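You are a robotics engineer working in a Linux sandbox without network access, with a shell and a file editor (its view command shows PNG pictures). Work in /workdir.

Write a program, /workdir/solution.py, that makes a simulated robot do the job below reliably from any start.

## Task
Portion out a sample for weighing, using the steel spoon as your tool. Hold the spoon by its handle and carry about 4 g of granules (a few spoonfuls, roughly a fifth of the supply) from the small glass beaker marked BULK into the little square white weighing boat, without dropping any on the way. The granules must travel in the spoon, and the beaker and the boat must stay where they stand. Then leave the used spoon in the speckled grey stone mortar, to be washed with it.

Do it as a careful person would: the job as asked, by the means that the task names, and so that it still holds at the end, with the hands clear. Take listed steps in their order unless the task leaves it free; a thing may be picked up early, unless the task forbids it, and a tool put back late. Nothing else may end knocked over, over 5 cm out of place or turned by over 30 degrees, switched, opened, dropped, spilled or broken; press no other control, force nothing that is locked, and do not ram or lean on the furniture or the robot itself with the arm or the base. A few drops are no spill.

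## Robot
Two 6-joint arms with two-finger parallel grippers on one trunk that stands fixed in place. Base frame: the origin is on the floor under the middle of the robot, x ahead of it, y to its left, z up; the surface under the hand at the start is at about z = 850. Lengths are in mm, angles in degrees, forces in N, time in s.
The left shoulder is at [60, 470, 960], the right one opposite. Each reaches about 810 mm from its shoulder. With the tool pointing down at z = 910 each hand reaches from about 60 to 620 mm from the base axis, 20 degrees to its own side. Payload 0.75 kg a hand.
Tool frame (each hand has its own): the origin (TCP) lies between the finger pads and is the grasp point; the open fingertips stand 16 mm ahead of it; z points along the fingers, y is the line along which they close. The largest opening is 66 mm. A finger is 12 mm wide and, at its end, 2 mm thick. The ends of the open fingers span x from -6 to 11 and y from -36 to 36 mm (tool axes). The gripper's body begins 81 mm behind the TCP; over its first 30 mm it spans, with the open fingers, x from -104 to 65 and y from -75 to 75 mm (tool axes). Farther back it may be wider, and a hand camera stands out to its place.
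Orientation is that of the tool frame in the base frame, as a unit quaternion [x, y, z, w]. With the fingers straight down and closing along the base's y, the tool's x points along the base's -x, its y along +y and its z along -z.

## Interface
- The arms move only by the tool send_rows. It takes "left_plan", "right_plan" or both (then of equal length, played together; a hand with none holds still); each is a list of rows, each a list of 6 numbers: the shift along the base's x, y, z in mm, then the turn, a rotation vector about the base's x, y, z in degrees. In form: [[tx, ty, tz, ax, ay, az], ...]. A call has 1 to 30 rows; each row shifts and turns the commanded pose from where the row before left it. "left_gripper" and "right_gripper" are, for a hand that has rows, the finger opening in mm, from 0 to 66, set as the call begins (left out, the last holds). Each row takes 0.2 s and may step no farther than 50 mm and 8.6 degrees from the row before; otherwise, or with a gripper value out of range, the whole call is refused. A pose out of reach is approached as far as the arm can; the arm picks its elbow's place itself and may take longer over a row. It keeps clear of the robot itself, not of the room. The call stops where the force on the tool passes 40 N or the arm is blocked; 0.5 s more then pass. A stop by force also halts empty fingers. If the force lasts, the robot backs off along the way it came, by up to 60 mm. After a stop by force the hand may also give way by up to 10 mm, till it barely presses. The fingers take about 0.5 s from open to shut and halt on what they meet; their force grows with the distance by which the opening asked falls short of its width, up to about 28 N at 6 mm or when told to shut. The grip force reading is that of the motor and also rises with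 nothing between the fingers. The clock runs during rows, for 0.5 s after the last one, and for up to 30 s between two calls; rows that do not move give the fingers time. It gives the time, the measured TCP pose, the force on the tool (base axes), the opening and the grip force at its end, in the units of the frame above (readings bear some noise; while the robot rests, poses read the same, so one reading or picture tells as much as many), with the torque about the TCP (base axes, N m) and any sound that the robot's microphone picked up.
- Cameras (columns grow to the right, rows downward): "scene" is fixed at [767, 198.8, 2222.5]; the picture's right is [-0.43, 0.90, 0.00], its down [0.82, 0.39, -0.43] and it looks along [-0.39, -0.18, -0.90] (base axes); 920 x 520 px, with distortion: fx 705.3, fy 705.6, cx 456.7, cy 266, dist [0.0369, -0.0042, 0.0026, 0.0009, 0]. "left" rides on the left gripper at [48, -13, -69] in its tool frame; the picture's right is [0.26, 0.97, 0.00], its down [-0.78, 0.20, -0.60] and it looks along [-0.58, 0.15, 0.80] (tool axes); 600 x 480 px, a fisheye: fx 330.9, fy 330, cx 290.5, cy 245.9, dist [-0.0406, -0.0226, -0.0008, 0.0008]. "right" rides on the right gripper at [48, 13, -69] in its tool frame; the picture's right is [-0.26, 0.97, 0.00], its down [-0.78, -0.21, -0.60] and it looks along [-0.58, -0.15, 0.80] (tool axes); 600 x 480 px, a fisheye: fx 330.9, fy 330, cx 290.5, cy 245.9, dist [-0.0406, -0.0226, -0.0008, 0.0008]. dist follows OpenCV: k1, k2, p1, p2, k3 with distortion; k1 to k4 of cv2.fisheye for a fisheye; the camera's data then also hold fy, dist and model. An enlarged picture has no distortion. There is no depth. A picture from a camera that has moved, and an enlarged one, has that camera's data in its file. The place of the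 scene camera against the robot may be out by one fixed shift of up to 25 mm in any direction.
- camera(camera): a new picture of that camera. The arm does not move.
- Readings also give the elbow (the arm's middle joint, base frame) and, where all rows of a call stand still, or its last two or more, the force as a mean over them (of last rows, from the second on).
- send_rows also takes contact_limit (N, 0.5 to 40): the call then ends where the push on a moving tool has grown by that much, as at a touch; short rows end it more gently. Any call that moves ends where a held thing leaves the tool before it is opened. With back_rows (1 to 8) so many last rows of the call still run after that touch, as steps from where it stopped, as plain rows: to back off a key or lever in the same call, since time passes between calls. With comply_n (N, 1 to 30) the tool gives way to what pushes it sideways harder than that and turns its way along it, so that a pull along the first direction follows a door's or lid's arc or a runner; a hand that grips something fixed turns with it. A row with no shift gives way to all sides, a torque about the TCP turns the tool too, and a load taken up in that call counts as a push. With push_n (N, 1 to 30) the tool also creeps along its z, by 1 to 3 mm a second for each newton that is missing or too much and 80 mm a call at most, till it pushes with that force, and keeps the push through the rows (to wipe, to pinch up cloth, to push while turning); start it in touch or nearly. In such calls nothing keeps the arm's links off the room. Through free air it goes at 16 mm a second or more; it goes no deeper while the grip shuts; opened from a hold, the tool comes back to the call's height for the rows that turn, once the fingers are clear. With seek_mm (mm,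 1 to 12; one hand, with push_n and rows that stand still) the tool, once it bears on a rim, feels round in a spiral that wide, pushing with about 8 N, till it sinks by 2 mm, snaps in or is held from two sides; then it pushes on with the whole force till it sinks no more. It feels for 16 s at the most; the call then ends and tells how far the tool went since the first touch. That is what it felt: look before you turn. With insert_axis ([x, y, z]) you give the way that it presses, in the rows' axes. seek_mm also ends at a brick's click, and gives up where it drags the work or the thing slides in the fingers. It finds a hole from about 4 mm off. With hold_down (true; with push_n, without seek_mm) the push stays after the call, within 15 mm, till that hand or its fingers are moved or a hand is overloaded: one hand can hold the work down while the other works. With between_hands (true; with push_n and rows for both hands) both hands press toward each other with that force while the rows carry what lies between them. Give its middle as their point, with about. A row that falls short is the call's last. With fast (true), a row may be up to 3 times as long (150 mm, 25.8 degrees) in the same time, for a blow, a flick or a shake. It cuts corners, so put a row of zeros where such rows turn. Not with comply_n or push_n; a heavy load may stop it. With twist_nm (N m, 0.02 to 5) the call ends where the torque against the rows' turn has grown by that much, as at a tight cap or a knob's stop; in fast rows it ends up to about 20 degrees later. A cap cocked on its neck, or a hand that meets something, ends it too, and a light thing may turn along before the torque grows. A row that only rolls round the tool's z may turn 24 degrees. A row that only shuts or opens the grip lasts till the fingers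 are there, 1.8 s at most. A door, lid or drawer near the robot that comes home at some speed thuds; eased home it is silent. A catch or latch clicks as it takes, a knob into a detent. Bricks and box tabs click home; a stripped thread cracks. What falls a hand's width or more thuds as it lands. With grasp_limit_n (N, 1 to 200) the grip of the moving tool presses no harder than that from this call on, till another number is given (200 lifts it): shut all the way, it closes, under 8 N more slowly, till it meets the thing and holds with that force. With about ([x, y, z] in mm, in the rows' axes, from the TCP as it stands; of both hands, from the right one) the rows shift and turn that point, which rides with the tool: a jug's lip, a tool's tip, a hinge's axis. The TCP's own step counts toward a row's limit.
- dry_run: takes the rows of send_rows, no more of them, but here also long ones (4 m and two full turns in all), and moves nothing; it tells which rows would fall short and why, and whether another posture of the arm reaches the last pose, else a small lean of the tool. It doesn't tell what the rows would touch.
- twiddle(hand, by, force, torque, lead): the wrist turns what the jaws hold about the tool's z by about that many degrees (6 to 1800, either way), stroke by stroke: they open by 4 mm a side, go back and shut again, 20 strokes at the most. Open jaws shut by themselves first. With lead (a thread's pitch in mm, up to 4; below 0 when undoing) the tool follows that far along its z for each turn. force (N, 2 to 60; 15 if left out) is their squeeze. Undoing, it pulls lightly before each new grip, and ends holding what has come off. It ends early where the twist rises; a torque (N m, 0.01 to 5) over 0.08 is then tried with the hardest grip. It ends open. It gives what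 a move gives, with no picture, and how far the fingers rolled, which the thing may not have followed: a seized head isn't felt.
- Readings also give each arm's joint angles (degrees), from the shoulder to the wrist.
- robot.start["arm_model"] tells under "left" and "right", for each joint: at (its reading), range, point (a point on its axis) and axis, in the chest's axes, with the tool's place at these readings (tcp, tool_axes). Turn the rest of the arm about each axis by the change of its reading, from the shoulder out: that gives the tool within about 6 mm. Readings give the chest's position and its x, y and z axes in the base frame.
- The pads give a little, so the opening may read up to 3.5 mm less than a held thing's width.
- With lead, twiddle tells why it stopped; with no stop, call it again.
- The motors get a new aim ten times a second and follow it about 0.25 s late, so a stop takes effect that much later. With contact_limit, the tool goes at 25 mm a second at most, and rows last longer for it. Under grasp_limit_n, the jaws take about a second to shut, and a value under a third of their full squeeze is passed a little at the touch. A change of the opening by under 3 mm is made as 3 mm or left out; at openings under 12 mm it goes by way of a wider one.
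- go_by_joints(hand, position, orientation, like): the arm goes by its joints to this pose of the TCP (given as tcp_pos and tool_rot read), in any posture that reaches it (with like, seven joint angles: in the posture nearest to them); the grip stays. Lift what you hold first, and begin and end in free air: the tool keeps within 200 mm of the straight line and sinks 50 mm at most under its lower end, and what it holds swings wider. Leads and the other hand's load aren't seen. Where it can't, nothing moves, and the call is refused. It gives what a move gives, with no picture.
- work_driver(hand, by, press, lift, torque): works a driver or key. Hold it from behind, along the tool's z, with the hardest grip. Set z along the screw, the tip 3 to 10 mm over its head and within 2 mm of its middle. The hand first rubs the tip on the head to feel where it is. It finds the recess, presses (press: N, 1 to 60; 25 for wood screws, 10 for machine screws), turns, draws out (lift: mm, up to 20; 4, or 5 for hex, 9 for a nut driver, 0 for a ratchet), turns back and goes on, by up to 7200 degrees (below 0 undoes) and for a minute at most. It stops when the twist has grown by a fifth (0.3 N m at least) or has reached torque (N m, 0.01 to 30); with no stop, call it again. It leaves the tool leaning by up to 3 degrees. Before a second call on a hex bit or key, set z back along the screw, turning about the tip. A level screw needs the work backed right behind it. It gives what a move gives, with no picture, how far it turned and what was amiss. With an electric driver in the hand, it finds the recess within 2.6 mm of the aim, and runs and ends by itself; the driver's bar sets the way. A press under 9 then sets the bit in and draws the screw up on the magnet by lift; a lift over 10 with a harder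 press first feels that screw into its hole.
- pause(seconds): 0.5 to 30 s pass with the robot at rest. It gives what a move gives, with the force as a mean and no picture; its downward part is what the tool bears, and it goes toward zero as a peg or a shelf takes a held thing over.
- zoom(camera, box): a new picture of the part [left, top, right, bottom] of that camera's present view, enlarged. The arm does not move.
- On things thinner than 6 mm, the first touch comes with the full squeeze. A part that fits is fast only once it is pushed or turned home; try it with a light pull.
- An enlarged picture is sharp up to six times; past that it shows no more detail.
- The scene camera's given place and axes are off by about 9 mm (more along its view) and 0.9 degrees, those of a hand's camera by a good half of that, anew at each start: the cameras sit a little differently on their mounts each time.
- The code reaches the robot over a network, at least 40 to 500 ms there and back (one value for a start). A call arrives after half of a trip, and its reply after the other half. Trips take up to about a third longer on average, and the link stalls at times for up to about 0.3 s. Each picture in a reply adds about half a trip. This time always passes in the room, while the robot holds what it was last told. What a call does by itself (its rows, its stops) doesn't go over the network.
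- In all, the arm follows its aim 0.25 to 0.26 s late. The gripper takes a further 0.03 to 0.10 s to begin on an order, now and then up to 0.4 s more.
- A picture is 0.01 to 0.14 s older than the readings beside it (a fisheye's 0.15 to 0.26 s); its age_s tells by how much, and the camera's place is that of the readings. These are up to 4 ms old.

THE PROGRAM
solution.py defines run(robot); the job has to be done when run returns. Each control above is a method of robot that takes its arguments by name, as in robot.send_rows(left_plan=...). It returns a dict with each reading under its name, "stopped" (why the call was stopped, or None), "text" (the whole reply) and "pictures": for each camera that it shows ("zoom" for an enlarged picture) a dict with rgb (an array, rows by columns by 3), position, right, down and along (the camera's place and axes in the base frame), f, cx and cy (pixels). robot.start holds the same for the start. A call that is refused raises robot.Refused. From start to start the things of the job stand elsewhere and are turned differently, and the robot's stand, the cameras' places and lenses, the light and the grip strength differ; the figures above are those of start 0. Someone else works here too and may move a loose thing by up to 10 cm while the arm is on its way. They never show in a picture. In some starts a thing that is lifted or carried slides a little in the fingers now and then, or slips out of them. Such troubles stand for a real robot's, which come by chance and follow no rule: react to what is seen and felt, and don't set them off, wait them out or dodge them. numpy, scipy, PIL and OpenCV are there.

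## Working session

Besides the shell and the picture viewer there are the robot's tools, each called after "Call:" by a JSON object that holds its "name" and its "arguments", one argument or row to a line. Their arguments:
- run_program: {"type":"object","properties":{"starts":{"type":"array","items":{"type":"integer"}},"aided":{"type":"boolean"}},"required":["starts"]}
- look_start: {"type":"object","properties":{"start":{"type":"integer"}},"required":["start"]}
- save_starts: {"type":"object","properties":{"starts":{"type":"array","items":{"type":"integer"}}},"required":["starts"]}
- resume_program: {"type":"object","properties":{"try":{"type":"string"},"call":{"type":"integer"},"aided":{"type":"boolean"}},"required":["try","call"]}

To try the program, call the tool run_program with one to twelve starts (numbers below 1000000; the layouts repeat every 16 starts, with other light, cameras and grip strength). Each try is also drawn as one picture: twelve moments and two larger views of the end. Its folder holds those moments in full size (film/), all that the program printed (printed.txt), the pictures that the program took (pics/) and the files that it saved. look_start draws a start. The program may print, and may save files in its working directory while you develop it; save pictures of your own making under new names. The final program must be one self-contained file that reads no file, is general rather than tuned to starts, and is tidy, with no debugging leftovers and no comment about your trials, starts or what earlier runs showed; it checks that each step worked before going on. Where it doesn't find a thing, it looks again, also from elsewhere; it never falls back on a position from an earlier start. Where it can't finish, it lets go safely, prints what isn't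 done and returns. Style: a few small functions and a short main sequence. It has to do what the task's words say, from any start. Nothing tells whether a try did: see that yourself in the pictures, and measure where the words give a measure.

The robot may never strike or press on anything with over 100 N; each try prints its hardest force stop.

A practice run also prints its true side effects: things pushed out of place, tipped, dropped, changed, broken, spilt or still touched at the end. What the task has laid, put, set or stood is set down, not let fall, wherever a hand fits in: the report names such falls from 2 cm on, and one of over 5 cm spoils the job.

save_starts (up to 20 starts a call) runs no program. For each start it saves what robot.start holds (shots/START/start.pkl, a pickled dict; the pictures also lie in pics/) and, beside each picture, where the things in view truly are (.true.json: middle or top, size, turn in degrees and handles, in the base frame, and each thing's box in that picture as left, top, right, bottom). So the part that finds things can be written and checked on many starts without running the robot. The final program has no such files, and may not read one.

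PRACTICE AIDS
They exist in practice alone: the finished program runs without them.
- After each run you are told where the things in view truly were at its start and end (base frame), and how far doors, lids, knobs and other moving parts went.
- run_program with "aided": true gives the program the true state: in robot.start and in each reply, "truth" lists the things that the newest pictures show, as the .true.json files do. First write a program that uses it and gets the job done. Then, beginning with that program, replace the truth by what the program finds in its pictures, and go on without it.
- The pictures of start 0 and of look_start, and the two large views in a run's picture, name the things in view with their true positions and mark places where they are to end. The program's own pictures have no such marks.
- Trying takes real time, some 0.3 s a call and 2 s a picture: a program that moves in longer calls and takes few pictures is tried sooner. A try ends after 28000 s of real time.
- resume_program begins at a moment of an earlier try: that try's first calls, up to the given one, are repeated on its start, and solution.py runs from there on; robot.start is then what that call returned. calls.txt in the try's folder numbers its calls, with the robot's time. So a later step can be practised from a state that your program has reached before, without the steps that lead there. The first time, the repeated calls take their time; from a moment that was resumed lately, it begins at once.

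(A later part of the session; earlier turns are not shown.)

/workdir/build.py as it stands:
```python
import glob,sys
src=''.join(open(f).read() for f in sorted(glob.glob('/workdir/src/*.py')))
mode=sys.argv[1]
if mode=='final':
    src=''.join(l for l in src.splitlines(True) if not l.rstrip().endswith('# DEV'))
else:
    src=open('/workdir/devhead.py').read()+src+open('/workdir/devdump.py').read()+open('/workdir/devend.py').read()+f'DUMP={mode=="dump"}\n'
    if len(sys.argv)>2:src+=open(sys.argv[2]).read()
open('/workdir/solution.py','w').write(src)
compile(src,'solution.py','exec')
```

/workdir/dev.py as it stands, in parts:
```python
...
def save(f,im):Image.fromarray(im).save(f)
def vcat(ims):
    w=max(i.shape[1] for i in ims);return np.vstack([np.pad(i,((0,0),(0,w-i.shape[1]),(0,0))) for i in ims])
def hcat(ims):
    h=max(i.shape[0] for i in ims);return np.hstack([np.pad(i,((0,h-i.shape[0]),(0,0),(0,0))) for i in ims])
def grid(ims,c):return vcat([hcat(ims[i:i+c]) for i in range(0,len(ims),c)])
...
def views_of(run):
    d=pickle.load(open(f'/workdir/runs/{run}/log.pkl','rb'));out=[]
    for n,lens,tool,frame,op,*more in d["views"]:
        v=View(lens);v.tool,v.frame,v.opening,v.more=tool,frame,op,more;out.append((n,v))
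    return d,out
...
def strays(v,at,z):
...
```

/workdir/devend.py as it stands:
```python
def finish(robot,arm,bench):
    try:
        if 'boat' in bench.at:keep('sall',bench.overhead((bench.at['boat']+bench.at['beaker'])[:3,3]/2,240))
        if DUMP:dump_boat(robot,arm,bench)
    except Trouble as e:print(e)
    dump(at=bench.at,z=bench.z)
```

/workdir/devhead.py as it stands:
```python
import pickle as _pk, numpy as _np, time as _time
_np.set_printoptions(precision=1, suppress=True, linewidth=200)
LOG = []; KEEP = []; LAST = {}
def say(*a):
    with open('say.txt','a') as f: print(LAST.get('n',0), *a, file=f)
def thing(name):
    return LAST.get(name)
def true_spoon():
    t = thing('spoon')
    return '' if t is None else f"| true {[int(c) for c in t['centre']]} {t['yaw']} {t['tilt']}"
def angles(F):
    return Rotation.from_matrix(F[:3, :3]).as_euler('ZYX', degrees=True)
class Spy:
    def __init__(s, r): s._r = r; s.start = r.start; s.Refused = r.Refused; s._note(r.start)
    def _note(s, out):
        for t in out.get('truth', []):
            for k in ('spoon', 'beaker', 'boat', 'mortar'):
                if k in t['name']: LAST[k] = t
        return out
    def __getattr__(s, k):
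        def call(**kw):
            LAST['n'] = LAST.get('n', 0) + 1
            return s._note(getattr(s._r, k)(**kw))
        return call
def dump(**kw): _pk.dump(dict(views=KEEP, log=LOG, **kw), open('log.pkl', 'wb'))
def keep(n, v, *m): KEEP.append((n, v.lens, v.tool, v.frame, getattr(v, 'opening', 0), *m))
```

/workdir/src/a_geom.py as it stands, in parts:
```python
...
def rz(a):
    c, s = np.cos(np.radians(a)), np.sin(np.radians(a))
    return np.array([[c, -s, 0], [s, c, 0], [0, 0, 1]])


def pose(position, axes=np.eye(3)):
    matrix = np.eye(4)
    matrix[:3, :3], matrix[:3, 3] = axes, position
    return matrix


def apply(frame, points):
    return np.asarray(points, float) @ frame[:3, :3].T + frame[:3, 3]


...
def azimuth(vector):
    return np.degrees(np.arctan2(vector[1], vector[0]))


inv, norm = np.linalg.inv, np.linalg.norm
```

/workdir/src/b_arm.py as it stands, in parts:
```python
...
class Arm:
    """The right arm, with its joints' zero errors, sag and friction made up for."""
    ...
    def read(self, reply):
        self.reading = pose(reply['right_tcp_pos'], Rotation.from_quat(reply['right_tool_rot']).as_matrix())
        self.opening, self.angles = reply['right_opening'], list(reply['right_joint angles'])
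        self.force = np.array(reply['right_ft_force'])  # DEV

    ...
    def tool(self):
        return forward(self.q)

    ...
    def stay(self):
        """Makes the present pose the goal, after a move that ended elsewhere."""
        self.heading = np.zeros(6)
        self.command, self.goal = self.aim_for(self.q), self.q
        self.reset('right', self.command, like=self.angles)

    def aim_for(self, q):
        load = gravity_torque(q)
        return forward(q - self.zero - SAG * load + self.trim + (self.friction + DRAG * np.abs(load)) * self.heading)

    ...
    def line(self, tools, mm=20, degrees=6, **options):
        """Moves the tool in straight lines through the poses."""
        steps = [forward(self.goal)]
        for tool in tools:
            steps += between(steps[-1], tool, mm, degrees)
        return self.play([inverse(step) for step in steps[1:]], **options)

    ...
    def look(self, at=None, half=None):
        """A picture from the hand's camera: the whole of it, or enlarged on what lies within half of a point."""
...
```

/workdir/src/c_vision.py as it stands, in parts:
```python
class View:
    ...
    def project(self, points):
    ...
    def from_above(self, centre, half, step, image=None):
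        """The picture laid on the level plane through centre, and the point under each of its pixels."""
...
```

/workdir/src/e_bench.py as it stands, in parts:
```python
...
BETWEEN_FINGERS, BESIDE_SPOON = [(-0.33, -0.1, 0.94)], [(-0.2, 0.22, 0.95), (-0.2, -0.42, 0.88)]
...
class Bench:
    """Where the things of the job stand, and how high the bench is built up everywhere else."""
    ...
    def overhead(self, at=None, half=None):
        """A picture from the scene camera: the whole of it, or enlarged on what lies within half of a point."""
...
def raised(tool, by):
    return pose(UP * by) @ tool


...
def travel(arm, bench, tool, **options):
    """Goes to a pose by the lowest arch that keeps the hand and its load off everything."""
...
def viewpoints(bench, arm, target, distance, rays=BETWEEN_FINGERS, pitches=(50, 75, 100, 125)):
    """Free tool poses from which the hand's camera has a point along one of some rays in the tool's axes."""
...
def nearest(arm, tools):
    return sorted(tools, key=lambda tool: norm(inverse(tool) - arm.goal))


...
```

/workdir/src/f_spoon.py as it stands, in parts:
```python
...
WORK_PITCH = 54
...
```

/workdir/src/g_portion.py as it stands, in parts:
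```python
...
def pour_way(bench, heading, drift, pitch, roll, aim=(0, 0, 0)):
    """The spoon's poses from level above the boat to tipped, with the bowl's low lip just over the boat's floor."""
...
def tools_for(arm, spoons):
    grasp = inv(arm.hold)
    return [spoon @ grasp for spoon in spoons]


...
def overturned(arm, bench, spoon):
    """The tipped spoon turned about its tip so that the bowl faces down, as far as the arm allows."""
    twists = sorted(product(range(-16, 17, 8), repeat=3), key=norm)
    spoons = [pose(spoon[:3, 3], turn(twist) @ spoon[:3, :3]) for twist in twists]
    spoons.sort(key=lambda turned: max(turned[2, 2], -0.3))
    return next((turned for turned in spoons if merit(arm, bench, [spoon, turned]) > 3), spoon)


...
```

```bash
cd /workdir && ls runs | tail -30; cat dev.py; cat runs/030_start111/say.txt | cut -c1-150; head -50 runs/030_start111/calls.txt | cut -c1-150
```

```text
026_start9
027_start32
027_start33
027_start34
027_start37
027_start38
027_start39
028_start100
028_start101
028_start102
028_start103
028_start104
028_start105
028_start106
028_start107
029_start108
029_start109
029_start110
029_start111
029_start112
029_start113
029_start114
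029_start115
029_start121
029_start123
030_start105
030_start111
031_start105
031_start16
031_start18
import pickle,json,glob,time,sys,os
exec(open("/workdir/devhead.py").read());LOG=None;say=print
for f in sorted(glob.glob('/workdir/src/*.py')):exec(open(f).read())
np.set_printoptions(precision=2,suppress=True,linewidth=170)
from PIL import Image
def load(f):
    p=json.load(open(f[:-4]+'.json'))
    for k in ['position','right','down','along','dist']:
        if k in p:p[k]=np.array(p[k],float)
    p['rgb']=np.array(Image.open(f).convert('RGB'));return p
class Fake:
    def __init__(s,n):s.start=pickle.load(open(f'/workdir/shots/{n}/start.pkl','rb'))
def save(f,im):Image.fromarray(im).save(f)
def vcat(ims):
    w=max(i.shape[1] for i in ims);return np.vstack([np.pad(i,((0,0),(0,w-i.shape[1]),(0,0))) for i in ims])
def hcat(ims):
    h=max(i.shape[0] for i in ims);return np.hstack([np.pad(i,((0,h-i.shape[0]),(0,0),(0,0))) for i in ims])
def grid(ims,c):return vcat([hcat(ims[i:i+c]) for i in range(0,len(ims),c)])
def draw(view,name,frame,k=3,pad=15,reach=None,txt=''):
    uv=view.project(apply(frame,OUTLINES[name][0]));ok=view.sees(apply(frame,OUTLINES[name][0]))
    if not ok.any():return view.rgb
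    lo=np.maximum(uv[ok].min(0)-pad,0).astype(int);hi=(uv[ok].max(0)+pad).astype(int)
    im=cv2.resize(view.rgb[lo[1]:hi[1],lo[0]:hi[0]],None,fx=k,fy=k,interpolation=cv2.INTER_CUBIC)
    for p in uv[ok]:cv2.circle(im,tuple((((p-lo+.5)*k-.5)*16).astype(int)),16,(255,0,0),-1,16,4)
    if reach:
        e=find_edges(view,name,frame,reach)
        for p,w in zip(e[0],e[2]):
            if w>.4:cv2.circle(im,tuple((((p-lo+.5)*k-.5)*16).astype(int)),16,(0,255,0),-1,16,4)
    cv2.putText(im,txt,(2,14),0,.5,(255,255,0));return im
def views_of(run):
    d=pickle.load(open(f'/workdir/runs/{run}/log.pkl','rb'));out=[]
    for n,lens,tool,frame,op,*more in d["views"]:
        v=View(lens);v.tool,v.frame,v.opening,v.more=tool,frame,op,more;out.append((n,v))
    return d,out
def small(im,w):return cv2.resize(im,(w,int(im.shape[0]*w/im.shape[1])),interpolation=cv2.INTER_AREA)
def layout(n):
    T=json.load(open(f'shots/{n}/pics/000_scene.true.json'))['things']
    g=lambda k:[t for t in T if k in t['name']][0]
    b=Bench(None)
    for name,h in (('beaker',72.5),('boat',16),('mortar',90)):b.at[name]=pose([*g(name)['centre'][:2],850+h],rz(g(name)['yaw']))
    b.note_clutter(View(Fake(n).start['pictures']['scene']))
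    sp=g('spoon');S=pose([*sp['centre'][:2],859.3],rz(sp['yaw']))@pose([70,0,0])
    return b,S
def count_on_table(v,centre,half,step=.25,exclude=()):
    im,P=v.from_above(np.array(centre,float),half,step)
    bg=cv2.medianBlur(im.astype(np.uint8),101).astype(np.float32);bg=np.minimum(bg,np.median(im)*1.5)
    top=np.percentile(im[im>np.median(im)+80],70)
    m=(im>bg+.42*(top-bg))
    for c,r in exclude:m&=norm(P[...,:2]-c[:2],axis=2)>r
    n,lab,st,_=cv2.connectedComponentsWithStats(m.astype(np.uint8));A=st[1:,4]*step**2;A=A[A>4]
    one=np.median(A[A<1.45*np.percentile(A,25)])
    return np.maximum(np.round(A/one),1).sum(),A.sum()/one,one,(m*255).astype(np.uint8)
def strays(v,at,z):
    c=np.r_[(at['boat']+at['beaker'])[:2,3]/2,z+1];im,P=v.from_above(c,(170,330),.6)
    bg=cv2.medianBlur(im.astype(np.uint8),31).astype(np.float32)
    m=(im>bg*1.6+25)&(bg<np.median(im)*1.9)
    for k,r in (('boat',27),('beaker',30),('mortar',66)):
        for h in np.linspace(0,1,6):
            top=at[k][:3,3];top=np.r_[top[:2],z+(top[2]-z)*h];e=v.frame[:3,3];g=e+(top-e)*(e[2]-z)/(e[2]-top[2])
            if k=='boat':m&=np.abs((P-g)@at[k][:3,:3])[...,:2].max(-1)>32
            else:m&=norm(P[...,:2]-g[:2],axis=2)>r+2
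    n,lab,st,cen=cv2.connectedComponentsWithStats(m.astype(np.uint8))
    return [P[int(c[1]),int(c[0])] for s,c in zip(st[1:],cen[1:]) if 6<s[4]*.36<60 and max(s[2:4])<28 and P[int(c[1]),int(c[0])][0]>at['boat'][0,3]-170]
22 calibration 18 [ 0.   0.   0.3 -1.9  1.4 -2.4] [-3.2  0.  -2.8] [ 361.7 -131.   921.4] [479.1  31.4 864.9] 0.4
25 boat [ 0.7 -0.1 -1.1] 0.92 [481.0, 36.0, 858.0]
27 boat [-1.5 -0.  -0.1] 0.92 [481.0, 36.0, 858.0]
30 boat [ 1.4 -0.8 -0.1] 0.99 [481.0, 36.0, 858.0]
30 grams 0.0 [0. 0. 0.] reach 22.5
36 lying [ 346.4 -255.3  858.2] [-100.3    0.    -2.1] 0.9 | true [351, -250, 857] -100.0 0
39 lying [ 346.4 -255.2  858.3] [-100.3    0.    -1.9] 0.91 | true [351, -250, 857] -100.0 0
47 touch -3 [ 0.4 -0.3 -1.3] None [-2.7 -3.5  8.5]
48 shut (90, 0) 6.1 [ 0.5 -0.4 -1.2] | true [351, -251, 857] -100.0 2
57 touch -2 [ 0.   0.2 -0.5] None [ 2.6  0.7 12.5]
63 lying [ 394.  -305.1  858.3] [-120.1    0.     1.9] 0.94 | true [400, -300, 857] -120.0 5
70 touch -2 [ 0.3 -0.3 -0.5] None [-18.  -13.4   4.6]
71 shut (54, 0) 6.1 [ 0.   0.5 -0.5] | true [399, -299, 858] -120.0 3
74 held 1 0.9 open 6.1 pinch [ 1.3  1.  12.7] [-0.6 -1.  -0.6] mid [ 393.9 -303.8  916.2] [-120.9   -0.7    1.3] | true [399, -298, 917] -120.0 3
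74 plan (110, 0) (100, 0, 70, -90) [15.9 15.9 16.1] 51 43
75 STOP [ 36.2  33.   74.7 -15.6 104.1 -22.7] stopped in row 1 (right hand): the force on the tool changed by as much as was asked; the commanded pose
76 stay [ 36.2  33.   74.7 -15.6 104.1 -22.7]
78 held 1 0.86 open 6.1 pinch [ 1.4  0.9 12.9] [-0.8 -0.9 -0.5] mid [ 394.5 -304.3  959.8] [-120.6   -0.2    1.8] | true [400, -299, 961] -120.0 4
80 boat [-0.   1.6 -0.1] 0.99 [481.0, 36.0, 858.0]
82 boat [ 0.4 -1.4 -0.1] 0.99 [481.0, 36.0, 858.0]
84 boat [-1.3  1.4 -0.1] 0.99 [481.0, 36.0, 858.0]
84 grams 0.0 [0. 0. 0.] reach 22.5
85 held 1 0.86 open 6.1 pinch [ 1.   0.9 12.8] [-1.  -1.  -0.2] mid [478.3 -40.9 950. ] [14.1 10.7  0.2] | true [480, -37, 952] 15.0 12
85 plan (110, 0) (100, 0, 70, -90) [15.9 15.9 16.1] 51 43
88 beaker [ 0.2 -0.5  0. ] 0.69 [365.0, -127.0, 886.0]
89 held 8 0.68 open 6.1 pinch [ 1.   1.1 13. ] [-0.8 -0.9 -0.2] mid [ 379.  -182.3  949.9] [109.9   0.2   0.1] | true [384, -180, 952] 111.0 2
93 beaker [-0.2  1.4  0.6] 0.97 [365.0, -127.0, 886.0]
98 misses [ 0.4 -0.3 -0. ] [-0.2  0.8  0.5] [ 0.1 -0.6  1.3] [ 0.5  0.1 -1. ] [ 0.3 -0.9  0.3]
101 beaker [-1.1  1.4  0. ] 0.74 [364.0, -124.0, 886.0]
101 pushed 3.1
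103 held 1 0.82 open 6.1 pinch [ 1.2  1.  12.8] [-1.1 -0.4  0.7] mid [485.3 -23.9 950.3] [100.    0.4   1.1] | true [488, -21, 952] 101.0 3
104 boat [ 0.3 -0.7  0. ] 0.82 [481.0, 36.0, 858.0]
109 over 107.0
112 boat [1.2 0.  0.1] 0.99 [481.0, 36.0, 858.0]
114 boat [-2.1  0.2 -0.1] 1.0 [481.0, 36.0, 858.0]
117 boat [ 1.8 -1.   0.1] 0.99 [481.0, 36.0, 858.0]
117 grams 1.45 [-7.7  3.9  0. ] reach 21.3
118 held 1 0.9 open 6.1 pinch [ 0.9  1.  12.8] [-1.1 -0.4  1.9] mid [417.3  79.4 952.1] [14.  -0.5  2.2] | true [417, 83, 953] 15.0 3
118 plan (110, 0) (100, 0, 80, -90) [16.  16.  16.2] 52 50
121 beaker [ 0.1 -0.3 -0. ] 0.73 [364.0, -124.0, 886.0]
122 held 8 0.68 open 6.1 pinch [ 0.7  1.  13.1] [-1.1 -0.5  1.2] mid [ 378.8 -180.4  951.8] [110.2  -0.2  -0.8] | true [383, -178, 953] 111.0 1
126 beaker [0.1 1.8 0.3] 0.97 [364.0, -124.0, 886.0]
131 misses [ 1.4 -0.4  2.2] [0.8 0.1 0.7] [-0.7 -0.2  0.4] [ 0.1 -0.   0.4] [ 0.2  1.1 -1.4]
134 beaker [-0.8 -0.4 -0. ] 0.78 [363.0, -123.0, 886.0]
134 pushed 1.5
136 held 1 0.81 open 6.1 pinch [ 0.7  1.  13. ] [-1.  -0.3  2. ] mid [494.1 -28.1 951.6] [100.1   0.1   0.7] | true [497, -25, 953] 101.0 2
137 boat [-1.1  1.1 -0.1] 0.81 [481.0, 36.0, 858.0]
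142 over 108.0
145 boat [0.7 0.2 0.1] 0.99 [481.0, 36.0, 858.0]
147 boat [-1.3 -0.4 -0.1] 1.0 [481.0, 36.0, 858.0]
148 STOP [ 34.5  40.5  56.7  26.8  57.  129.9] stopped in row 1 (right hand): the force on the tool changed by as much as was asked; the commanded pos
149 stay [ 34.5  40.6  56.4  26.9  57.3 129.9]
151 held 1 0.86 open 5.9 pinch [ 0.2  1.  12.9] [-0.9 -0.2  1.8] mid [540.7 -23.6 962.4] [73.8 -0.   2. ] | true [543, -20, 963] 75.0 4
153 boat [-0.   0.2  0.1] 1.0 [481.0, 36.0, 858.0]
155 boat [ 1.8 -0.6  0. ] 0.96 [481.0, 36.0, 858.0]
158 boat [ 0.  -0.5  0. ] 1.0 [481.0, 36.0, 858.0]
158 grams 2.4 [-4.5  1.9  0. ] reach 22.5
159 held 1 0.96 open 5.9 pinch [ 0.4  1.  13. ] [-1.   0.1  2.8] mid [419.5  80.4 952.5] [13.8  0.1  3.5] | true [419, 84, 953] 15.0 4
159 plan (110, 0) (100, 0, 80, -90) [16.  16.  16.3] 51 51
162 beaker [-0.2 -0.1 -0. ] 0.71 [363.0, -123.0, 886.0]
163 held 8 0.69 open 5.9 pinch [ 0.   1.1 13. ] [-0.9  0.1  1.7] mid [ 376.3 -178.1  950.4] [110.   -0.2  -1. ] | true [381, -176, 952] 111.0 1
166 beaker [ 0.2  1.8 -0. ] 0.97 [363.0, -123.0, 886.0]
171 misses [0.7 0.4 1.4] [0.1 0.7 1.9] [0.3 0.7 0.3] [ 0.4 -0.2 -0.5] [-0.3 -1.3 -0.1]
174 beaker [-1.4  1.  -0. ] 0.73 [361.0, -120.0, 886.0]
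174 pushed 3.1
176 held 1 0.81 open 5.9 pinch [ 0.2  1.  13. ] [-0.8  0.3  2.1] mid [490.4 -26.7 949. ] [100.3   0.4   0.6] | true [493, -23, 950] 101.0 3
177 boat [-1.1  0.9 -0. ] 0.85 [481.0, 36.0, 858.0]
182 over 108.0
185 boat [1.  0.2 0.1] 0.97 [481.0, 36.0, 858.0]
187 boat [-1.7 -0.2 -0.1] 1.0 [481.0, 36.0, 858.0]
190 boat [ 1.3  0.6 -0.1] 1.0 [481.0, 36.0, 858.0]
190 grams 2.54 [-3.8  0.9  0. ] reach 21.3
191 held 1 0.94 open 6.1 pinch [-0.1  1.1 12.8] [-0.4  0.7  1.6] mid [421.8 -25.8 937.7] [-15.2   1.3   2. ] | true [422, -22, 938] -14.0 5
191 plan (110, 0) (100, 0, 80, -90) [16.  16.  16.2] 51 52
194 beaker [ 0.1 -0.3 -0. ] 0.69 [361.0, -120.0, 886.0]
195 held 8 0.67 open 6.1 pinch [-0.6  1.1 12.7] [-0.4  0.5  2.5] mid [ 376.1 -176.5  950.5] [110.6  -0.4   0.9] | true [380, -173, 951] 111.0 2
199 beaker [-0.2  2.  -0. ] 0.97 [361.0, -120.0, 886.0]
204 misses [ 0.7 -0.7  0.7] [-0.2  0.3  1. ] [ 0.2  0.1 -0. ] [ 0.3 -0.6 -0.4] [-0.5 -0.6 -0.8]
207 beaker [-0.6 -0.1  0. ] 0.72 [361.0, -119.0, 886.0]
207 pushed 2.0
209 held 1 0.76 open 6.1 pinch [-0.3  1.2 13. ] [-0.3  1.   2.5] mid [493.6 -25.3 951.7] [100.5   0.4   0.1] | true [496, -22, 953] 101.0 2
210 boat [-0.5 -0.5 -0. ] 0.82 [481.0, 36.0, 858.0]
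215 over 107.0
218 boat [ 0.9 -0.   0.1] 0.99 [481.0, 36.0, 858.0]
220 boat [-1.8  0.1 -0. ] 1.0 [481.0, 36.0, 858.0]
223 boat [ 2.1 -1.1  0.1] 0.99 [481.0, 36.0, 858.0]
223 grams 3.28 [-3.3 -0.6  0. ] reach 21.0
224 held 1 0.94 open 6.1 pinch [-0.8  1.1 12.7] [-0.4  1.3  3.2] mid [416.   77.9 955.9] [14.7  1.4  4. ] | true [416, 81, 956] 15.0 5
224 plan (100, 0) (100, 0, 80, -90) [15.8 16.  16.3] 50 52
227 beaker [-0.4 -0.4 -0. ] 0.73 [361.0, -119.0, 886.0]
228 held 8 0.68 open 6.1 pinch [-1.2  1.1 12.9] [-0.4  1.   2.5] mid [ 366.5 -177.4  951. ] [99.8 -0.6 -0.7] | true [371, -175, 952] 101.0 1
231 beaker [ 0.1  2.  -0. ] 0.95 [361.0, -119.0, 886.0]
236 misses [ 0.4  1.2 -0.2] [-0.7  1.2 -2.6] [ 0.3  0.  -1.2] [-0.   0.1  0.2] [ 0.6 -0.5 -0.1]
239 beaker [-0.6  0.6 -0. ] 0.73 [360.0, -117.0, 886.0]
239 pushed 2.7
241 held 8 0.73 open 6.1 pinch [-1.1  1.1 13.2] [-0.3  0.2  2.9] mid [494.3 -23.9 952.8] [100.3  -0.6   0.4] | true [497, -20, 954] 101.0 1
242 boat [-1.2  0.9 -0. ] 0.82 [481.0, 36.0, 858.0]
247 over 107.0
250 boat [0.9 0.1 0. ] 1.0 [481.0, 36.0, 858.0]
252 boat [-1.6 -0.1 -0.1] 1.0 [481.0, 36.0, 858.0]
255 boat [ 1.7 -0.7 -0. ] 1.0 [481.0, 36.0, 858.0]
255 grams 3.78 [-2.4 -0.4  0. ] reach 21.0
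256 held 1 0.94 open 5.9 pinch [-1.5  1.2 12.9] [-0.4  0.7  2.6] mid [415.9  79.8 962.2] [15.2  0.3  3.5] | true [416, 83, 963] 16.0 5
258 mortar [-2.1 -1.1  0.1] 0.99 [374.0, 175.0, 895.0]
258 mortar way 619 (140, 56, -60, 24) [80.6 22.6 13.1]
263 inside [0.5 0.3 1.7] | true [389, 166, 932] 140.0 73
264 open | true [394, 165, 921] 143.0 50
266 left | true [393, 164, 920] 142.0 42 [374.0, 175.0, 895.0]
268 changed 1175
1 2.5 s go_by_joints
2 5.4 s go_by_joints
3 5.7 s camera
4 13.0 s send_rows
5 15.0 s send_rows
6 15.3 s camera
7 20.0 s send_rows
8 20.3 s camera
9 24.0 s send_rows
10 24.2 s camera
11 27.8 s send_rows
12 28.1 s camera
13 31.6 s send_rows
14 31.9 s camera
15 35.5 s send_rows
16 35.8 s camera
17 39.8 s send_rows
18 40.1 s camera
19 45.3 s send_rows
20 45.5 s camera
21 49.8 s send_rows
22 50.1 s camera
23 50.8 s zoom
24 53.6 s send_rows
25 53.9 s zoom
26 56.2 s send_rows
27 56.5 s zoom
28 63.5 s send_rows
29 70.0 s send_rows
30 70.2 s zoom
31 77.4 s send_rows
32 81.9 s send_rows
33 82.2 s camera
34 86.6 s send_rows
35 86.9 s camera
36 87.5 s zoom
37 91.9 s send_rows
38 92.2 s camera
39 92.7 s zoom
40 94.2 s send_rows
41 95.2 s send_rows
42 96.4 s send_rows
43 97.4 s send_rows
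44 98.4 s send_rows
45 99.5 s send_rows
46 100.5 s send_rows
47 101.5 s send_rows
48 103.3 s send_rows
49 104.9 s send_rows
50 106.8 s send_rows
```

```bash
cd /workdir && cat > t.py <<'E'
exec(open('dev.py').read())
ims=[]
for r in ('027_start33','028_start105','030_start111'):
    d,V=views_of(r);v=[v for n,v in V if n=='sall'][0]
    print(r,'boat',d['at']['boat'][:3,3],'beaker',d['at']['beaker'][:3,3])
    S=strays(v,d['at'],d['z'])
    for p in S:print('   ',p,p-d['at']['boat'][:3,3])
    c=np.r_[(d['at']['boat']+d['at']['beaker'])[:2,3]/2,d['z']]
    im,P=v.from_above(c,(150,190),.6,v.rgb);im=im.copy()
    for p in S:cv2.circle(im,tuple(((p-P[0,0])[:2]/.6).astype(int)),12,(255,0,0),1)
    ims.append(im)
save('v/a.png',hcat(ims))
E
python t.py; grep plan runs/027_start33/say.txt runs/028_start105/say.txt
```

```text
027_start33 boat [305.41  17.72 866.08] beaker [416.78 -72.06 924.21]
    [337.49 140.83 852.25] [ 32.09 123.11 -13.82]
028_start105 boat [286.82 -43.82 866.14] beaker [439.13 -72.77 923.76]
    [ 499.57 -259.3   852.02] [ 212.75 -215.48  -14.12]
    [ 282.37 -242.5   852.02] [  -4.45 -198.68  -14.12]
030_start111 boat [479.91  30.62 863.48] beaker [ 356.89 -121.31  922.08]
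    [396.6  -89.15 849.94] [ -83.31 -119.77  -13.54]
    [394.2    1.45 849.94] [-85.71 -29.17 -13.54]
    [451.2   60.25 849.94] [-28.71  29.63 -13.54]
    [376.2   80.05 849.94] [-103.71   49.43  -13.54]
runs/027_start33/say.txt:77 plan (140, -20) (120, 0, 80, -90) [14.5 16.  16.7] 26 73
runs/027_start33/say.txt:107 plan (130, 0) (120, 0, 80, -90) [15.9 15.8 16.4] 26 70
runs/027_start33/say.txt:138 plan (130, 0) (120, 0, 80, -90) [15.9 15.8 16.4] 24 69
runs/027_start33/say.txt:167 plan (130, 0) (120, 0, 80, -90) [15.9 15.8 16.4] 28 68
runs/027_start33/say.txt:195 plan (130, 0) (110, 0, 80, -90) [15.9 16.3 16.5] 26 68
runs/028_start105/say.txt:82 plan (150, -40) (110, 0, 80, -90) [ 2.8 16.5 16.9] 14 59
runs/028_start105/say.txt:115 plan (150, -40) (110, 0, 80, -90) [ 7.3 16.4 16.9] 16 66
runs/028_start105/say.txt:148 plan (150, -40) (110, 0, 80, -90) [10.3 16.3 17. ] 18 66
runs/028_start105/say.txt:179 plan (150, -40) (110, 0, 80, -90) [11.7 16.3 17. ] 17 65
runs/028_start105/say.txt:212 plan (150, -40) (110, 0, 80, -90) [12.8 16.2 17. ] 13 64
runs/028_start105/say.txt:242 plan (140, -20) (120, -30, 80, -90) [14.5 14.4 16.7] 12 60
runs/028_start105/say.txt:275 plan (140, -20) (120, -30, 80, -90) [14.5 14.4 16.7] 13 59
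runs/028_start105/say.txt:308 plan (140, -20) (120, -30, 80, -90) [14.5 14.4 16.7] 13 57
```

View /workdir/v/a.png

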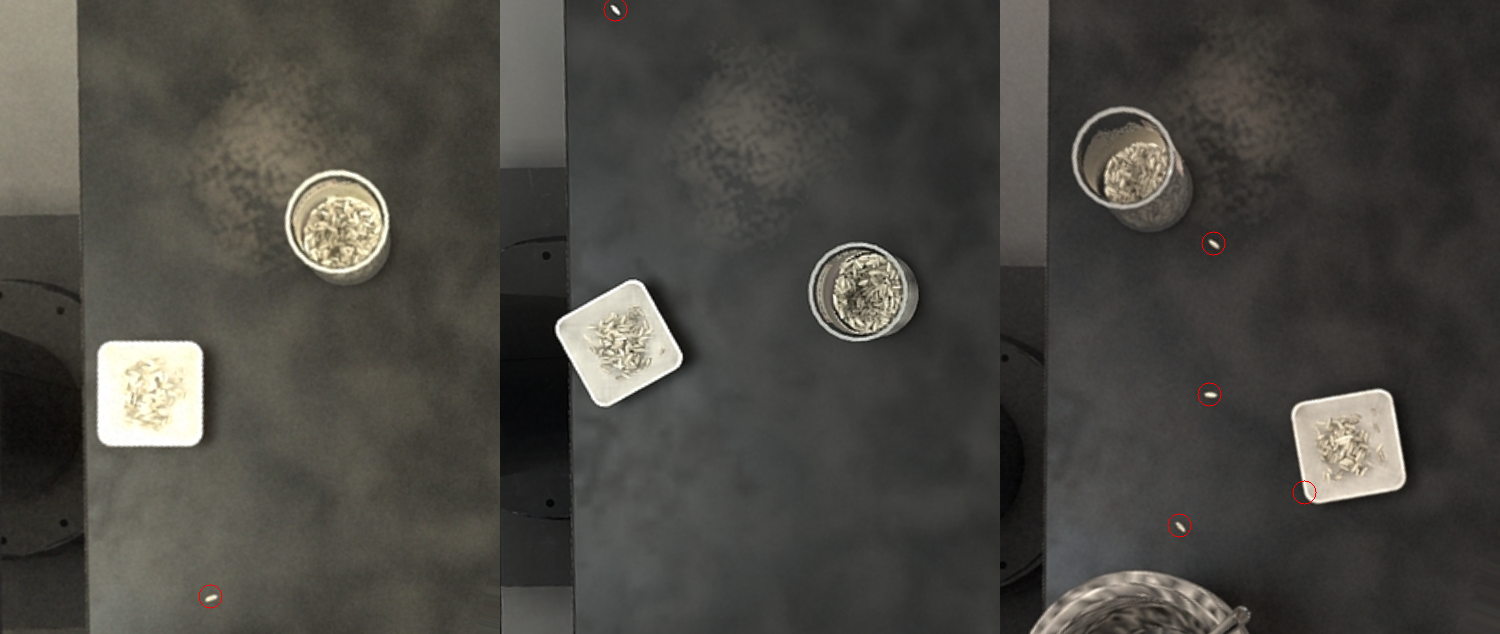

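```bash
cd /workdir && cat > t.py <<'E'
exec(open('dev.py').read())
ims=[]
for r in sys.argv[1:]:
    d,V=views_of(r)
    for i,(n,v) in enumerate(V):
        if n!='held':continue
        isload=i+1<len(V) and V[i+1][0]=='boat'
        if isload or V[i-1][0]=='count':
            S=v.more[0];c=v.project(apply(S,[-18,0,0])).astype(int)
            im=cv2.resize(np.pad(v.rgb,((150,150),(150,150),(0,0)))[c[1]+150-110:c[1]+150+130,c[0]+150-120:c[0]+150+120],(250,250),interpolation=cv2.INTER_CUBIC)
            cv2.putText(im,r.split('start')[1]+(' L' if isload else ' E'),(1,245),0,.5,(255,255,0));ims.append(im)
save('v/a.png',grid(ims,6))
E
python t.py 030_start111 028_start105
```

```text
(no output)
```

View /workdir/v/a.png

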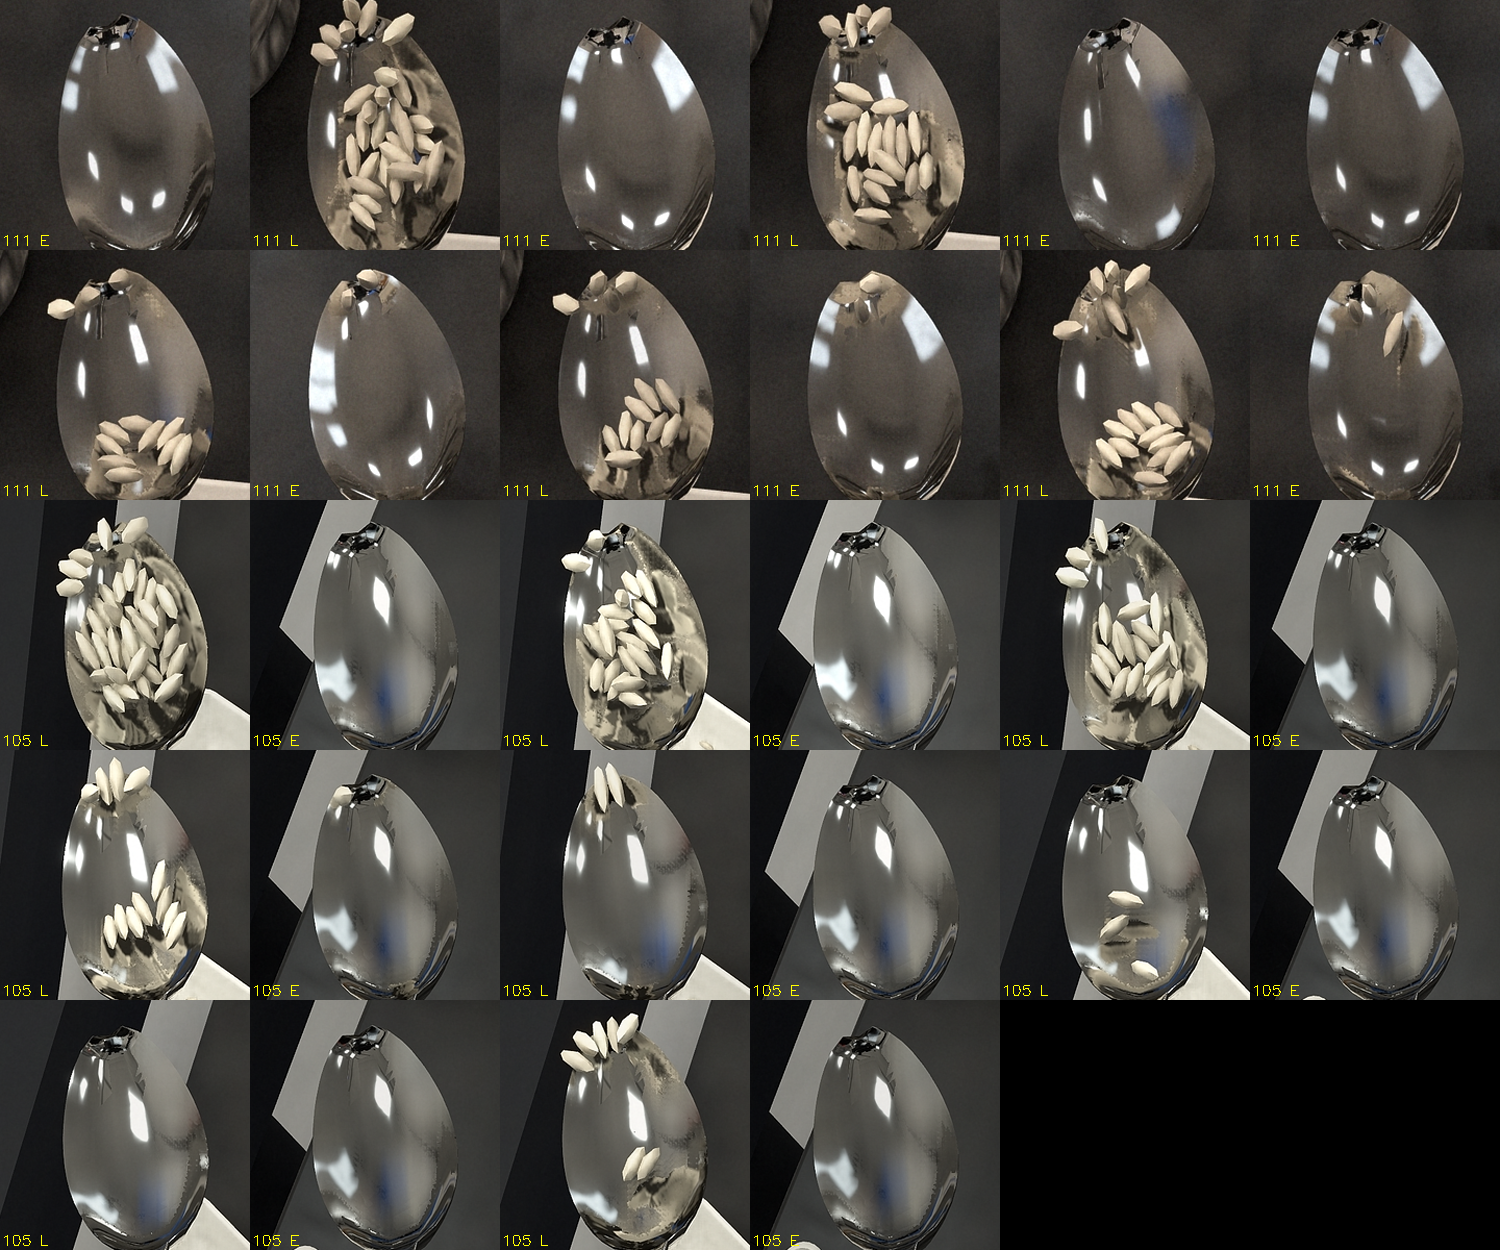

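```bash
cd /workdir && sed -n 170,192p runs/030_start111/calls.txt; cat runs/030_start111/pics/*zoom*.json | head -c 600; ls runs/030_start111/pics | tail -5; cat > solution.py <<'E'
import numpy as np
from PIL import Image
def run(robot):
    a=robot.camera(camera='right')['pictures']['right']['rgb']
    b=robot.zoom(camera='right',box=[250,60,410,220])['pictures']['zoom']['rgb']
    c=robot.zoom(camera='scene',box=[320,150,520,350])['pictures']['zoom']['rgb']
    for n,i in zip('abc',(a,b,c)):Image.fromarray(i).save(f'x{n}.png')
E
```

```text
170 372.9 s send_rows
171 376.0 s send_rows
172 379.2 s send_rows
173 382.0 s send_rows
174 382.3 s zoom
175 387.7 s send_rows
176 388.0 s zoom
177 388.5 s zoom
178 391.5 s send_rows
179 393.1 s send_rows
180 399.9 s send_rows
181 402.1 s send_rows
182 405.4 s send_rows
183 411.6 s send_rows
184 413.8 s send_rows
185 414.1 s zoom
186 417.1 s send_rows
187 417.4 s zoom
188 424.5 s send_rows
189 430.3 s send_rows
190 430.6 s zoom
191 431.2 s zoom
192 439.3 s send_rows
{"position": [542.8, 93.3, 1782.8], "right": [-0.3349, 0.9422, 0.0], "down": [0.8876, 0.3155, -0.3357], "along": [-0.3163, -0.1124, -0.942], "f": 2801.7, "cx": 55.0, "cy": -209.6, "age_s": 0.126}{"position": [416.8, -28.6, 1052.4], "right": [0.8519, -0.4871, -0.1924], "down": [-0.4966, -0.868, -0.0012], "along": [-0.1664, 0.0966, -0.9814], "f": 871.5, "cx": -25.1, "cy": 838.9, "age_s": 0.2}{"position": [523.5, -69.5, 1039.6], "right": [0.6965, -0.6882, -0.2035], "down": [-0.7022, -0.7119, 0.0042], "along": [-0.1478, 0.14, -0.9791], "f": 1019.7, "cx": 772.9, "cy": 673.4, "age_s": 0.215}{"positi313_zoom.png
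314_zoom.json
314_zoom.png
315_zoom.json
315_zoom.png
```

Call:
{"name": "resume_program", "arguments": {
  "try": "030_start111",
  "call": 179,
  "aided": true
}}

```text
start 111: the program ran to its end; ended at 395 s after 3 calls; force stops 0; side effects: scoop is still touched; picture: runs/032_start111/film.png
truly, at the start (base frame, mm): sampling spoon middle [351.0, -250.0, 857.0], turned -100.0 degrees; beaker middle [365.0, -127.0, 886.0], turned 75.0 degrees; weighing boat middle [481.0, 36.0, 858.0], turned 80.0 degrees; mortar middle [374.0, 175.0, 895.0], turned 99.0 degrees
truly, at the end (base frame, mm): sampling spoon middle [496.0, -31.0, 890.0], turned 101.0 degrees; beaker middle [361.0, -120.0, 886.0], turned 75.0 degrees; weighing boat middle [481.0, 36.0, 858.0], turned 80.0 degrees; mortar middle [374.0, 175.0, 895.0], turned 99.0 degrees; prep bench fourth drawer middle [494.0, -210.0, 692.0], slid to 0.0 (shut 0.0, open 380.0); test sieve middle [778.0, -20.0, 867.0], turned -90.0 degrees; test sieve middle [778.0, -150.0, 867.0], turned -90.0 degrees; funnel middle [778.0, 150.0, 912.0], turned -90.0 degrees; bench towel middle [421.0, 748.0, 851.0], its own corners [[300.0, 899.0, 852.0], [309.0, 601.0, 852.0], [532.0, 602.0, 851.0], [524.0, 898.0, 851.0]], 100% lying open; prep bench third top drawer middle [494.0, 230.0, 691.0], slid to 0.0 (shut 0.0, open 380.0); test sieve middle [778.0, -280.0, 867.0], turned -90.0 degrees; granulate jar middle [598.0, -450.0, 891.0], turned -96.0 degrees; granulate jar cap middle [598.0, -450.0, 927.0], turned -96.0 degrees; blister pouch middle [629.0, 570.0, 854.0], turned -96.0 degrees
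truly, parts that move: prep bench fourth drawer slides from 0 (shut) to 380 (open) mm: 0 at the start, 0 to 0 on the way, 0 at the end; prep bench third top drawer slides from 0 (shut) to 380 (open) mm: 0 at the start, 0 to 0 on the way, 0 at the end; prep bench fifth drawer slides from 0 (shut) to 380 (open) mm: 0 at the start, 0 to 0 on the way, 0 at the end
```

```bash
cd /workdir && cat > mk.py <<'E'
# mk.py RUN HELD_INDEX body.py : experiment from a resumed moment
exec(open('dev.py').read())
r,k,body=sys.argv[1],int(sys.argv[2]),sys.argv[3]
d,V=views_of(r)
loads=[i for i,(n,v) in enumerate(V) if n=='held' and i+1<len(V) and V[i+1][0]=='boat']
i=loads[k];v=V[i][1];b=V[i+1][1].more[0];bk=[w for n,w in V[:i] if n=='beaker'][-1].more[0]
L=[l for l in open(f'runs/{r}/say.txt') if 'calibration' in l][-1];import re
zero=[float(x) for x in re.findall(r'\[(.*?)\]',L)[0].split()]
flat=lambda F:pose(F[:3,3],rz(azimuth(F[:3,0]))).tolist()
open('x.py','w').write(f'''
def setup(robot):
    arm,bench=Arm(robot),Bench(robot)
    arm.zero=np.array({zero});arm.mount=np.array({(inv(v.tool)@v.frame).tolist()});arm.hold=np.array({(inv(v.tool)@v.more[0]).tolist()})
    bench.z={d['z']};bench.at=dict(boat=np.array({flat(b)}),beaker=np.array({flat(bk)}),mortar=np.array({d['at']['mortar'].tolist()}))
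    arm.goal=arm.q;arm.command=arm.aim_for(arm.q);arm.stay();return arm,bench
SH=[]
def shot(arm,txt,half=26):
    v=arm.look(apply(arm.tool@arm.hold,[-12,0,0]),half);im=cv2.resize(v.rgb,(250,250),interpolation=cv2.INTER_AREA);cv2.putText(im,txt,(1,245),0,.5,(255,255,0));SH.append(im)
def done(arm,bench):
    from PIL import Image
    v=bench.overhead((bench.at['boat']+bench.at['beaker'])[:3,3]/2,200);SH.append(cv2.resize(v.rgb,(250,250)));Image.fromarray(v.rgb).save('scene.png')
    while len(SH)%6:SH.append(SH[0]*0)
    Image.fromarray(np.vstack([np.hstack(SH[i:i+6]) for i in range(0,len(SH),6)])).save('shots.png')
'''+open(body).read())
os.system('python build.py dev x.py')
E
cat > b1.py <<'E'
def run(robot):
    if 'right' not in robot.start['pictures']:robot.start['pictures']={**robot.camera(camera='right')['pictures'],**robot.camera(camera='scene')['pictures']}
    if 'scene' not in robot.start['pictures']:robot.start['pictures'].update(robot.camera(camera='scene')['pictures'])
    arm,bench=setup(robot)
    way=pour_way(bench,100,0,80,-90,np.array([5,-3,1.2]));tools=tools_for(arm,way)
    shot(arm,'start')
    for i in (3,4,5,6):
        arm.line([tools[i]],mm=3,degrees=4);shot(arm,f'tip{i}')
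    arm.line([tools[6]],rest=3);shot(arm,'rest')
    lifted = raised(way[-1], 12)
    arm.line(tools_for(arm, [lifted, overturned(arm, bench, lifted)]), mm=5, degrees=5, rest=3);shot(arm,'over')
    for i,t in enumerate([raised(tool, 25) for tool in tools[:1:-1]] + tools[:1]):
        arm.line([t], mm=12);shot(arm,f'back{i}')
    done(arm,bench)
E
python mk.py 030_start111 2 b1.py
```

```text
(no output)
```

Call:
{"name": "resume_program", "arguments": {
  "try": "030_start111",
  "call": 179,
  "aided": true
}}

```text
start 111: the program ran to its end; ended at 427 s after 29 calls; force stops 0; side effects: scoop is still touched; picture: runs/033_start111/film.png
truly, at the start (base frame, mm): sampling spoon middle [351.0, -250.0, 857.0], turned -100.0 degrees; beaker middle [365.0, -127.0, 886.0], turned 75.0 degrees; weighing boat middle [481.0, 36.0, 858.0], turned 80.0 degrees; mortar middle [374.0, 175.0, 895.0], turned 99.0 degrees
truly, at the end (base frame, mm): sampling spoon middle [495.0, -23.0, 954.0], turned 101.0 degrees; beaker middle [361.0, -120.0, 886.0], turned 75.0 degrees; weighing boat middle [481.0, 36.0, 858.0], turned 80.0 degrees; mortar middle [374.0, 175.0, 895.0], turned 99.0 degrees; test sieve middle [778.0, -20.0, 867.0], turned -90.0 degrees; test sieve middle [778.0, -150.0, 867.0], turned -90.0 degrees; bench towel middle [421.0, 748.0, 851.0], its own corners [[300.0, 899.0, 852.0], [309.0, 601.0, 852.0], [532.0, 602.0, 851.0], [524.0, 898.0, 851.0]], 100% lying open; funnel middle [778.0, 150.0, 912.0], turned -90.0 degrees; test sieve middle [778.0, -280.0, 867.0], turned -90.0 degrees; granulate jar cap middle [598.0, -450.0, 927.0], turned -96.0 degrees; granulate jar middle [598.0, -450.0, 891.0], turned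 -96.0 degrees; blister pouch middle [629.0, 570.0, 854.0], turned -96.0 degrees; blister pouch middle [629.0, 680.0, 854.0], turned -91.0 degrees
```

View /workdir/runs/033_start111/shots.png

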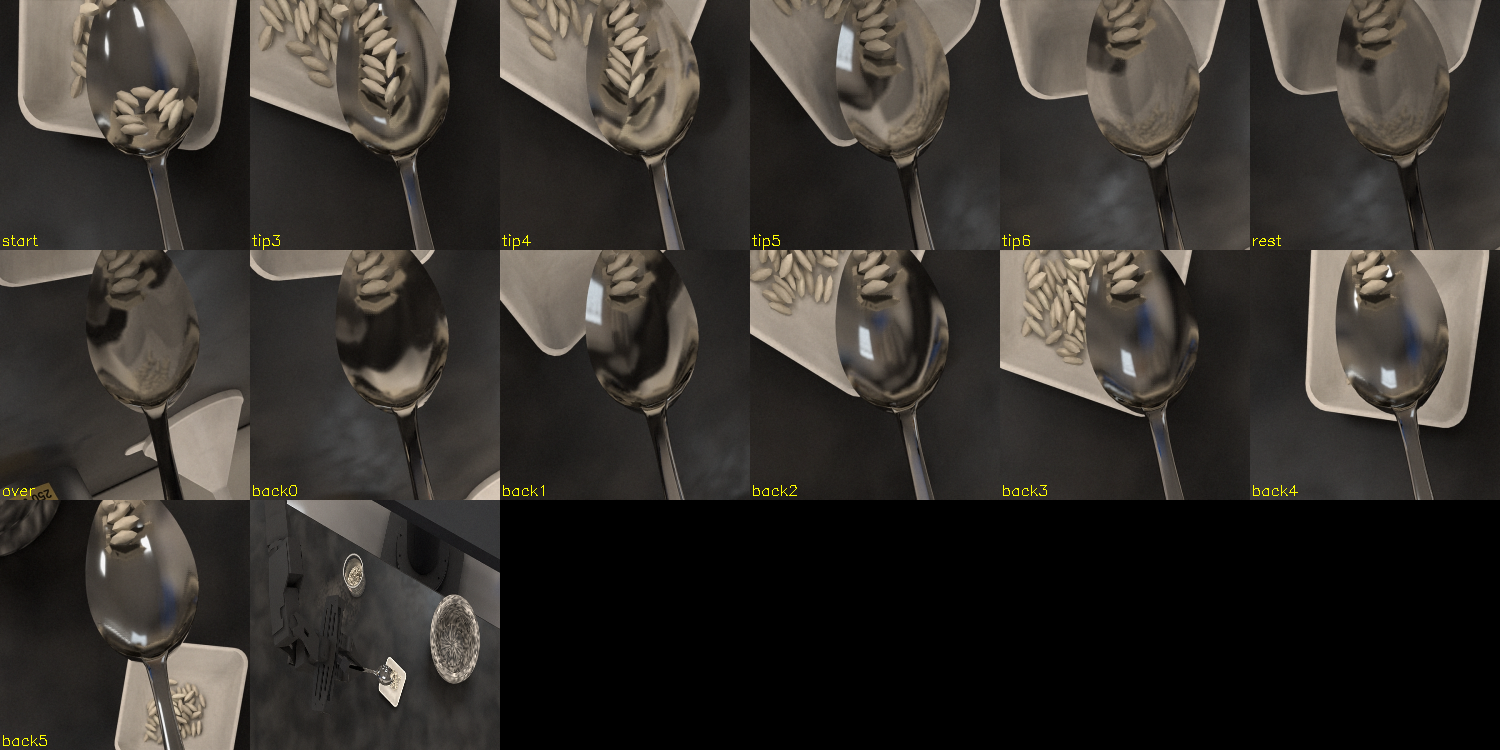

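```bash
cd /workdir && sed -i 's/apply(arm.tool@arm.hold,\[-12,0,0\]),half)/apply(arm.tool@arm.hold,[4,0,0]),half)/' mk.py && cat > b0.py <<'E'
def begin(robot):
    if 'right' not in robot.start['pictures']:robot.start['pictures']={**robot.camera(camera='right')['pictures'],**robot.camera(camera='scene')['pictures']}
    if 'scene' not in robot.start['pictures']:robot.start['pictures'].update(robot.camera(camera='scene')['pictures'])
    return setup(robot)
E
cat b0.py - > b1.py <<'E'
def run(robot):
    arm,bench=begin(robot)
    print(arm.given_mount,arm.mount)
    shot(arm,'start')
    tools = viewpoints(bench, arm, bench.at['boat'][:3, 3], 205, BESIDE_SPOON, (WORK_PITCH, 66));eyes=[]
    apart=lambda tool:min([75] + [norm((tool @ arm.mount)[:3, 3] - eye) for eye in eyes])
    for i in range(3):
        travel(arm,bench,max(nearest(arm, tools), key=apart),rest=2);eyes.append((arm.tool@arm.mount)[:3,3]);shot(arm,f'view{i} {angles(arm.tool@arm.hold).round()}')
    done(arm,bench)
E
python mk.py 030_start111 2 b1.py
```

```text
(no output)
```

Call:
{"name": "resume_program", "arguments": {
  "try": "030_start111",
  "call": 183,
  "aided": true
}}

```text
start 111: the program ran to its end; ended at 434 s after 12 calls; force stops 0; side effects: scoop is still touched; scoop does not stay where it was left; picture: runs/034_start111/film.png
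truly, at the start (base frame, mm): sampling spoon middle [351.0, -250.0, 857.0], turned -100.0 degrees; beaker middle [365.0, -127.0, 886.0], turned 75.0 degrees; weighing boat middle [481.0, 36.0, 858.0], turned 80.0 degrees; mortar middle [374.0, 175.0, 895.0], turned 99.0 degrees
truly, at the end (base frame, mm): sampling spoon middle [423.0, -23.0, 940.0], turned -15.0 degrees; beaker middle [361.0, -120.0, 886.0], turned 75.0 degrees; weighing boat middle [481.0, 36.0, 858.0], turned 80.0 degrees; mortar middle [374.0, 175.0, 895.0], turned 99.0 degrees; bench towel middle [421.0, 748.0, 851.0], its own corners [[300.0, 899.0, 852.0], [309.0, 601.0, 852.0], [532.0, 602.0, 851.0], [524.0, 898.0, 851.0]], 100% lying open; test sieve middle [778.0, -20.0, 867.0], turned -90.0 degrees; test sieve middle [778.0, -150.0, 867.0], turned -90.0 degrees; blister pouch middle [629.0, 570.0, 854.0], turned -96.0 degrees; funnel middle [778.0, 150.0, 912.0], turned -90.0 degrees; blister pouch middle [629.0, 680.0, 854.0], turned -91.0 degrees
[[ -0.3  -0.8  -0.6  49. ]
 [  1.   -0.2  -0.2  12. ]
 [  0.   -0.6   0.8 -68.8]
 [  0.    0.    0.    1. ]] [[ -0.3  -0.8  -0.6  44.9]
 [  1.   -0.2  -0.1  14.3]
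 [ -0.   -0.6   0.8 -71.9]
 [  0.    0.    0.    1. ]]
```

```bash
cd /workdir && cat runs/034_start111/printed.txt; python -c "
exec(open('dev.py').read())
save('v/a.png',vcat([np.array(Image.open('runs/034_start111/shots.png')),np.array(Image.open('runs/034_start111/scene.png'))]))"
```

```text
[[ -0.3  -0.8  -0.6  49. ]
 [  1.   -0.2  -0.2  12. ]
 [  0.   -0.6   0.8 -68.8]
 [  0.    0.    0.    1. ]] [[ -0.3  -0.8  -0.6  44.9]
 [  1.   -0.2  -0.1  14.3]
 [ -0.   -0.6   0.8 -71.9]
 [  0.    0.    0.    1. ]]
```

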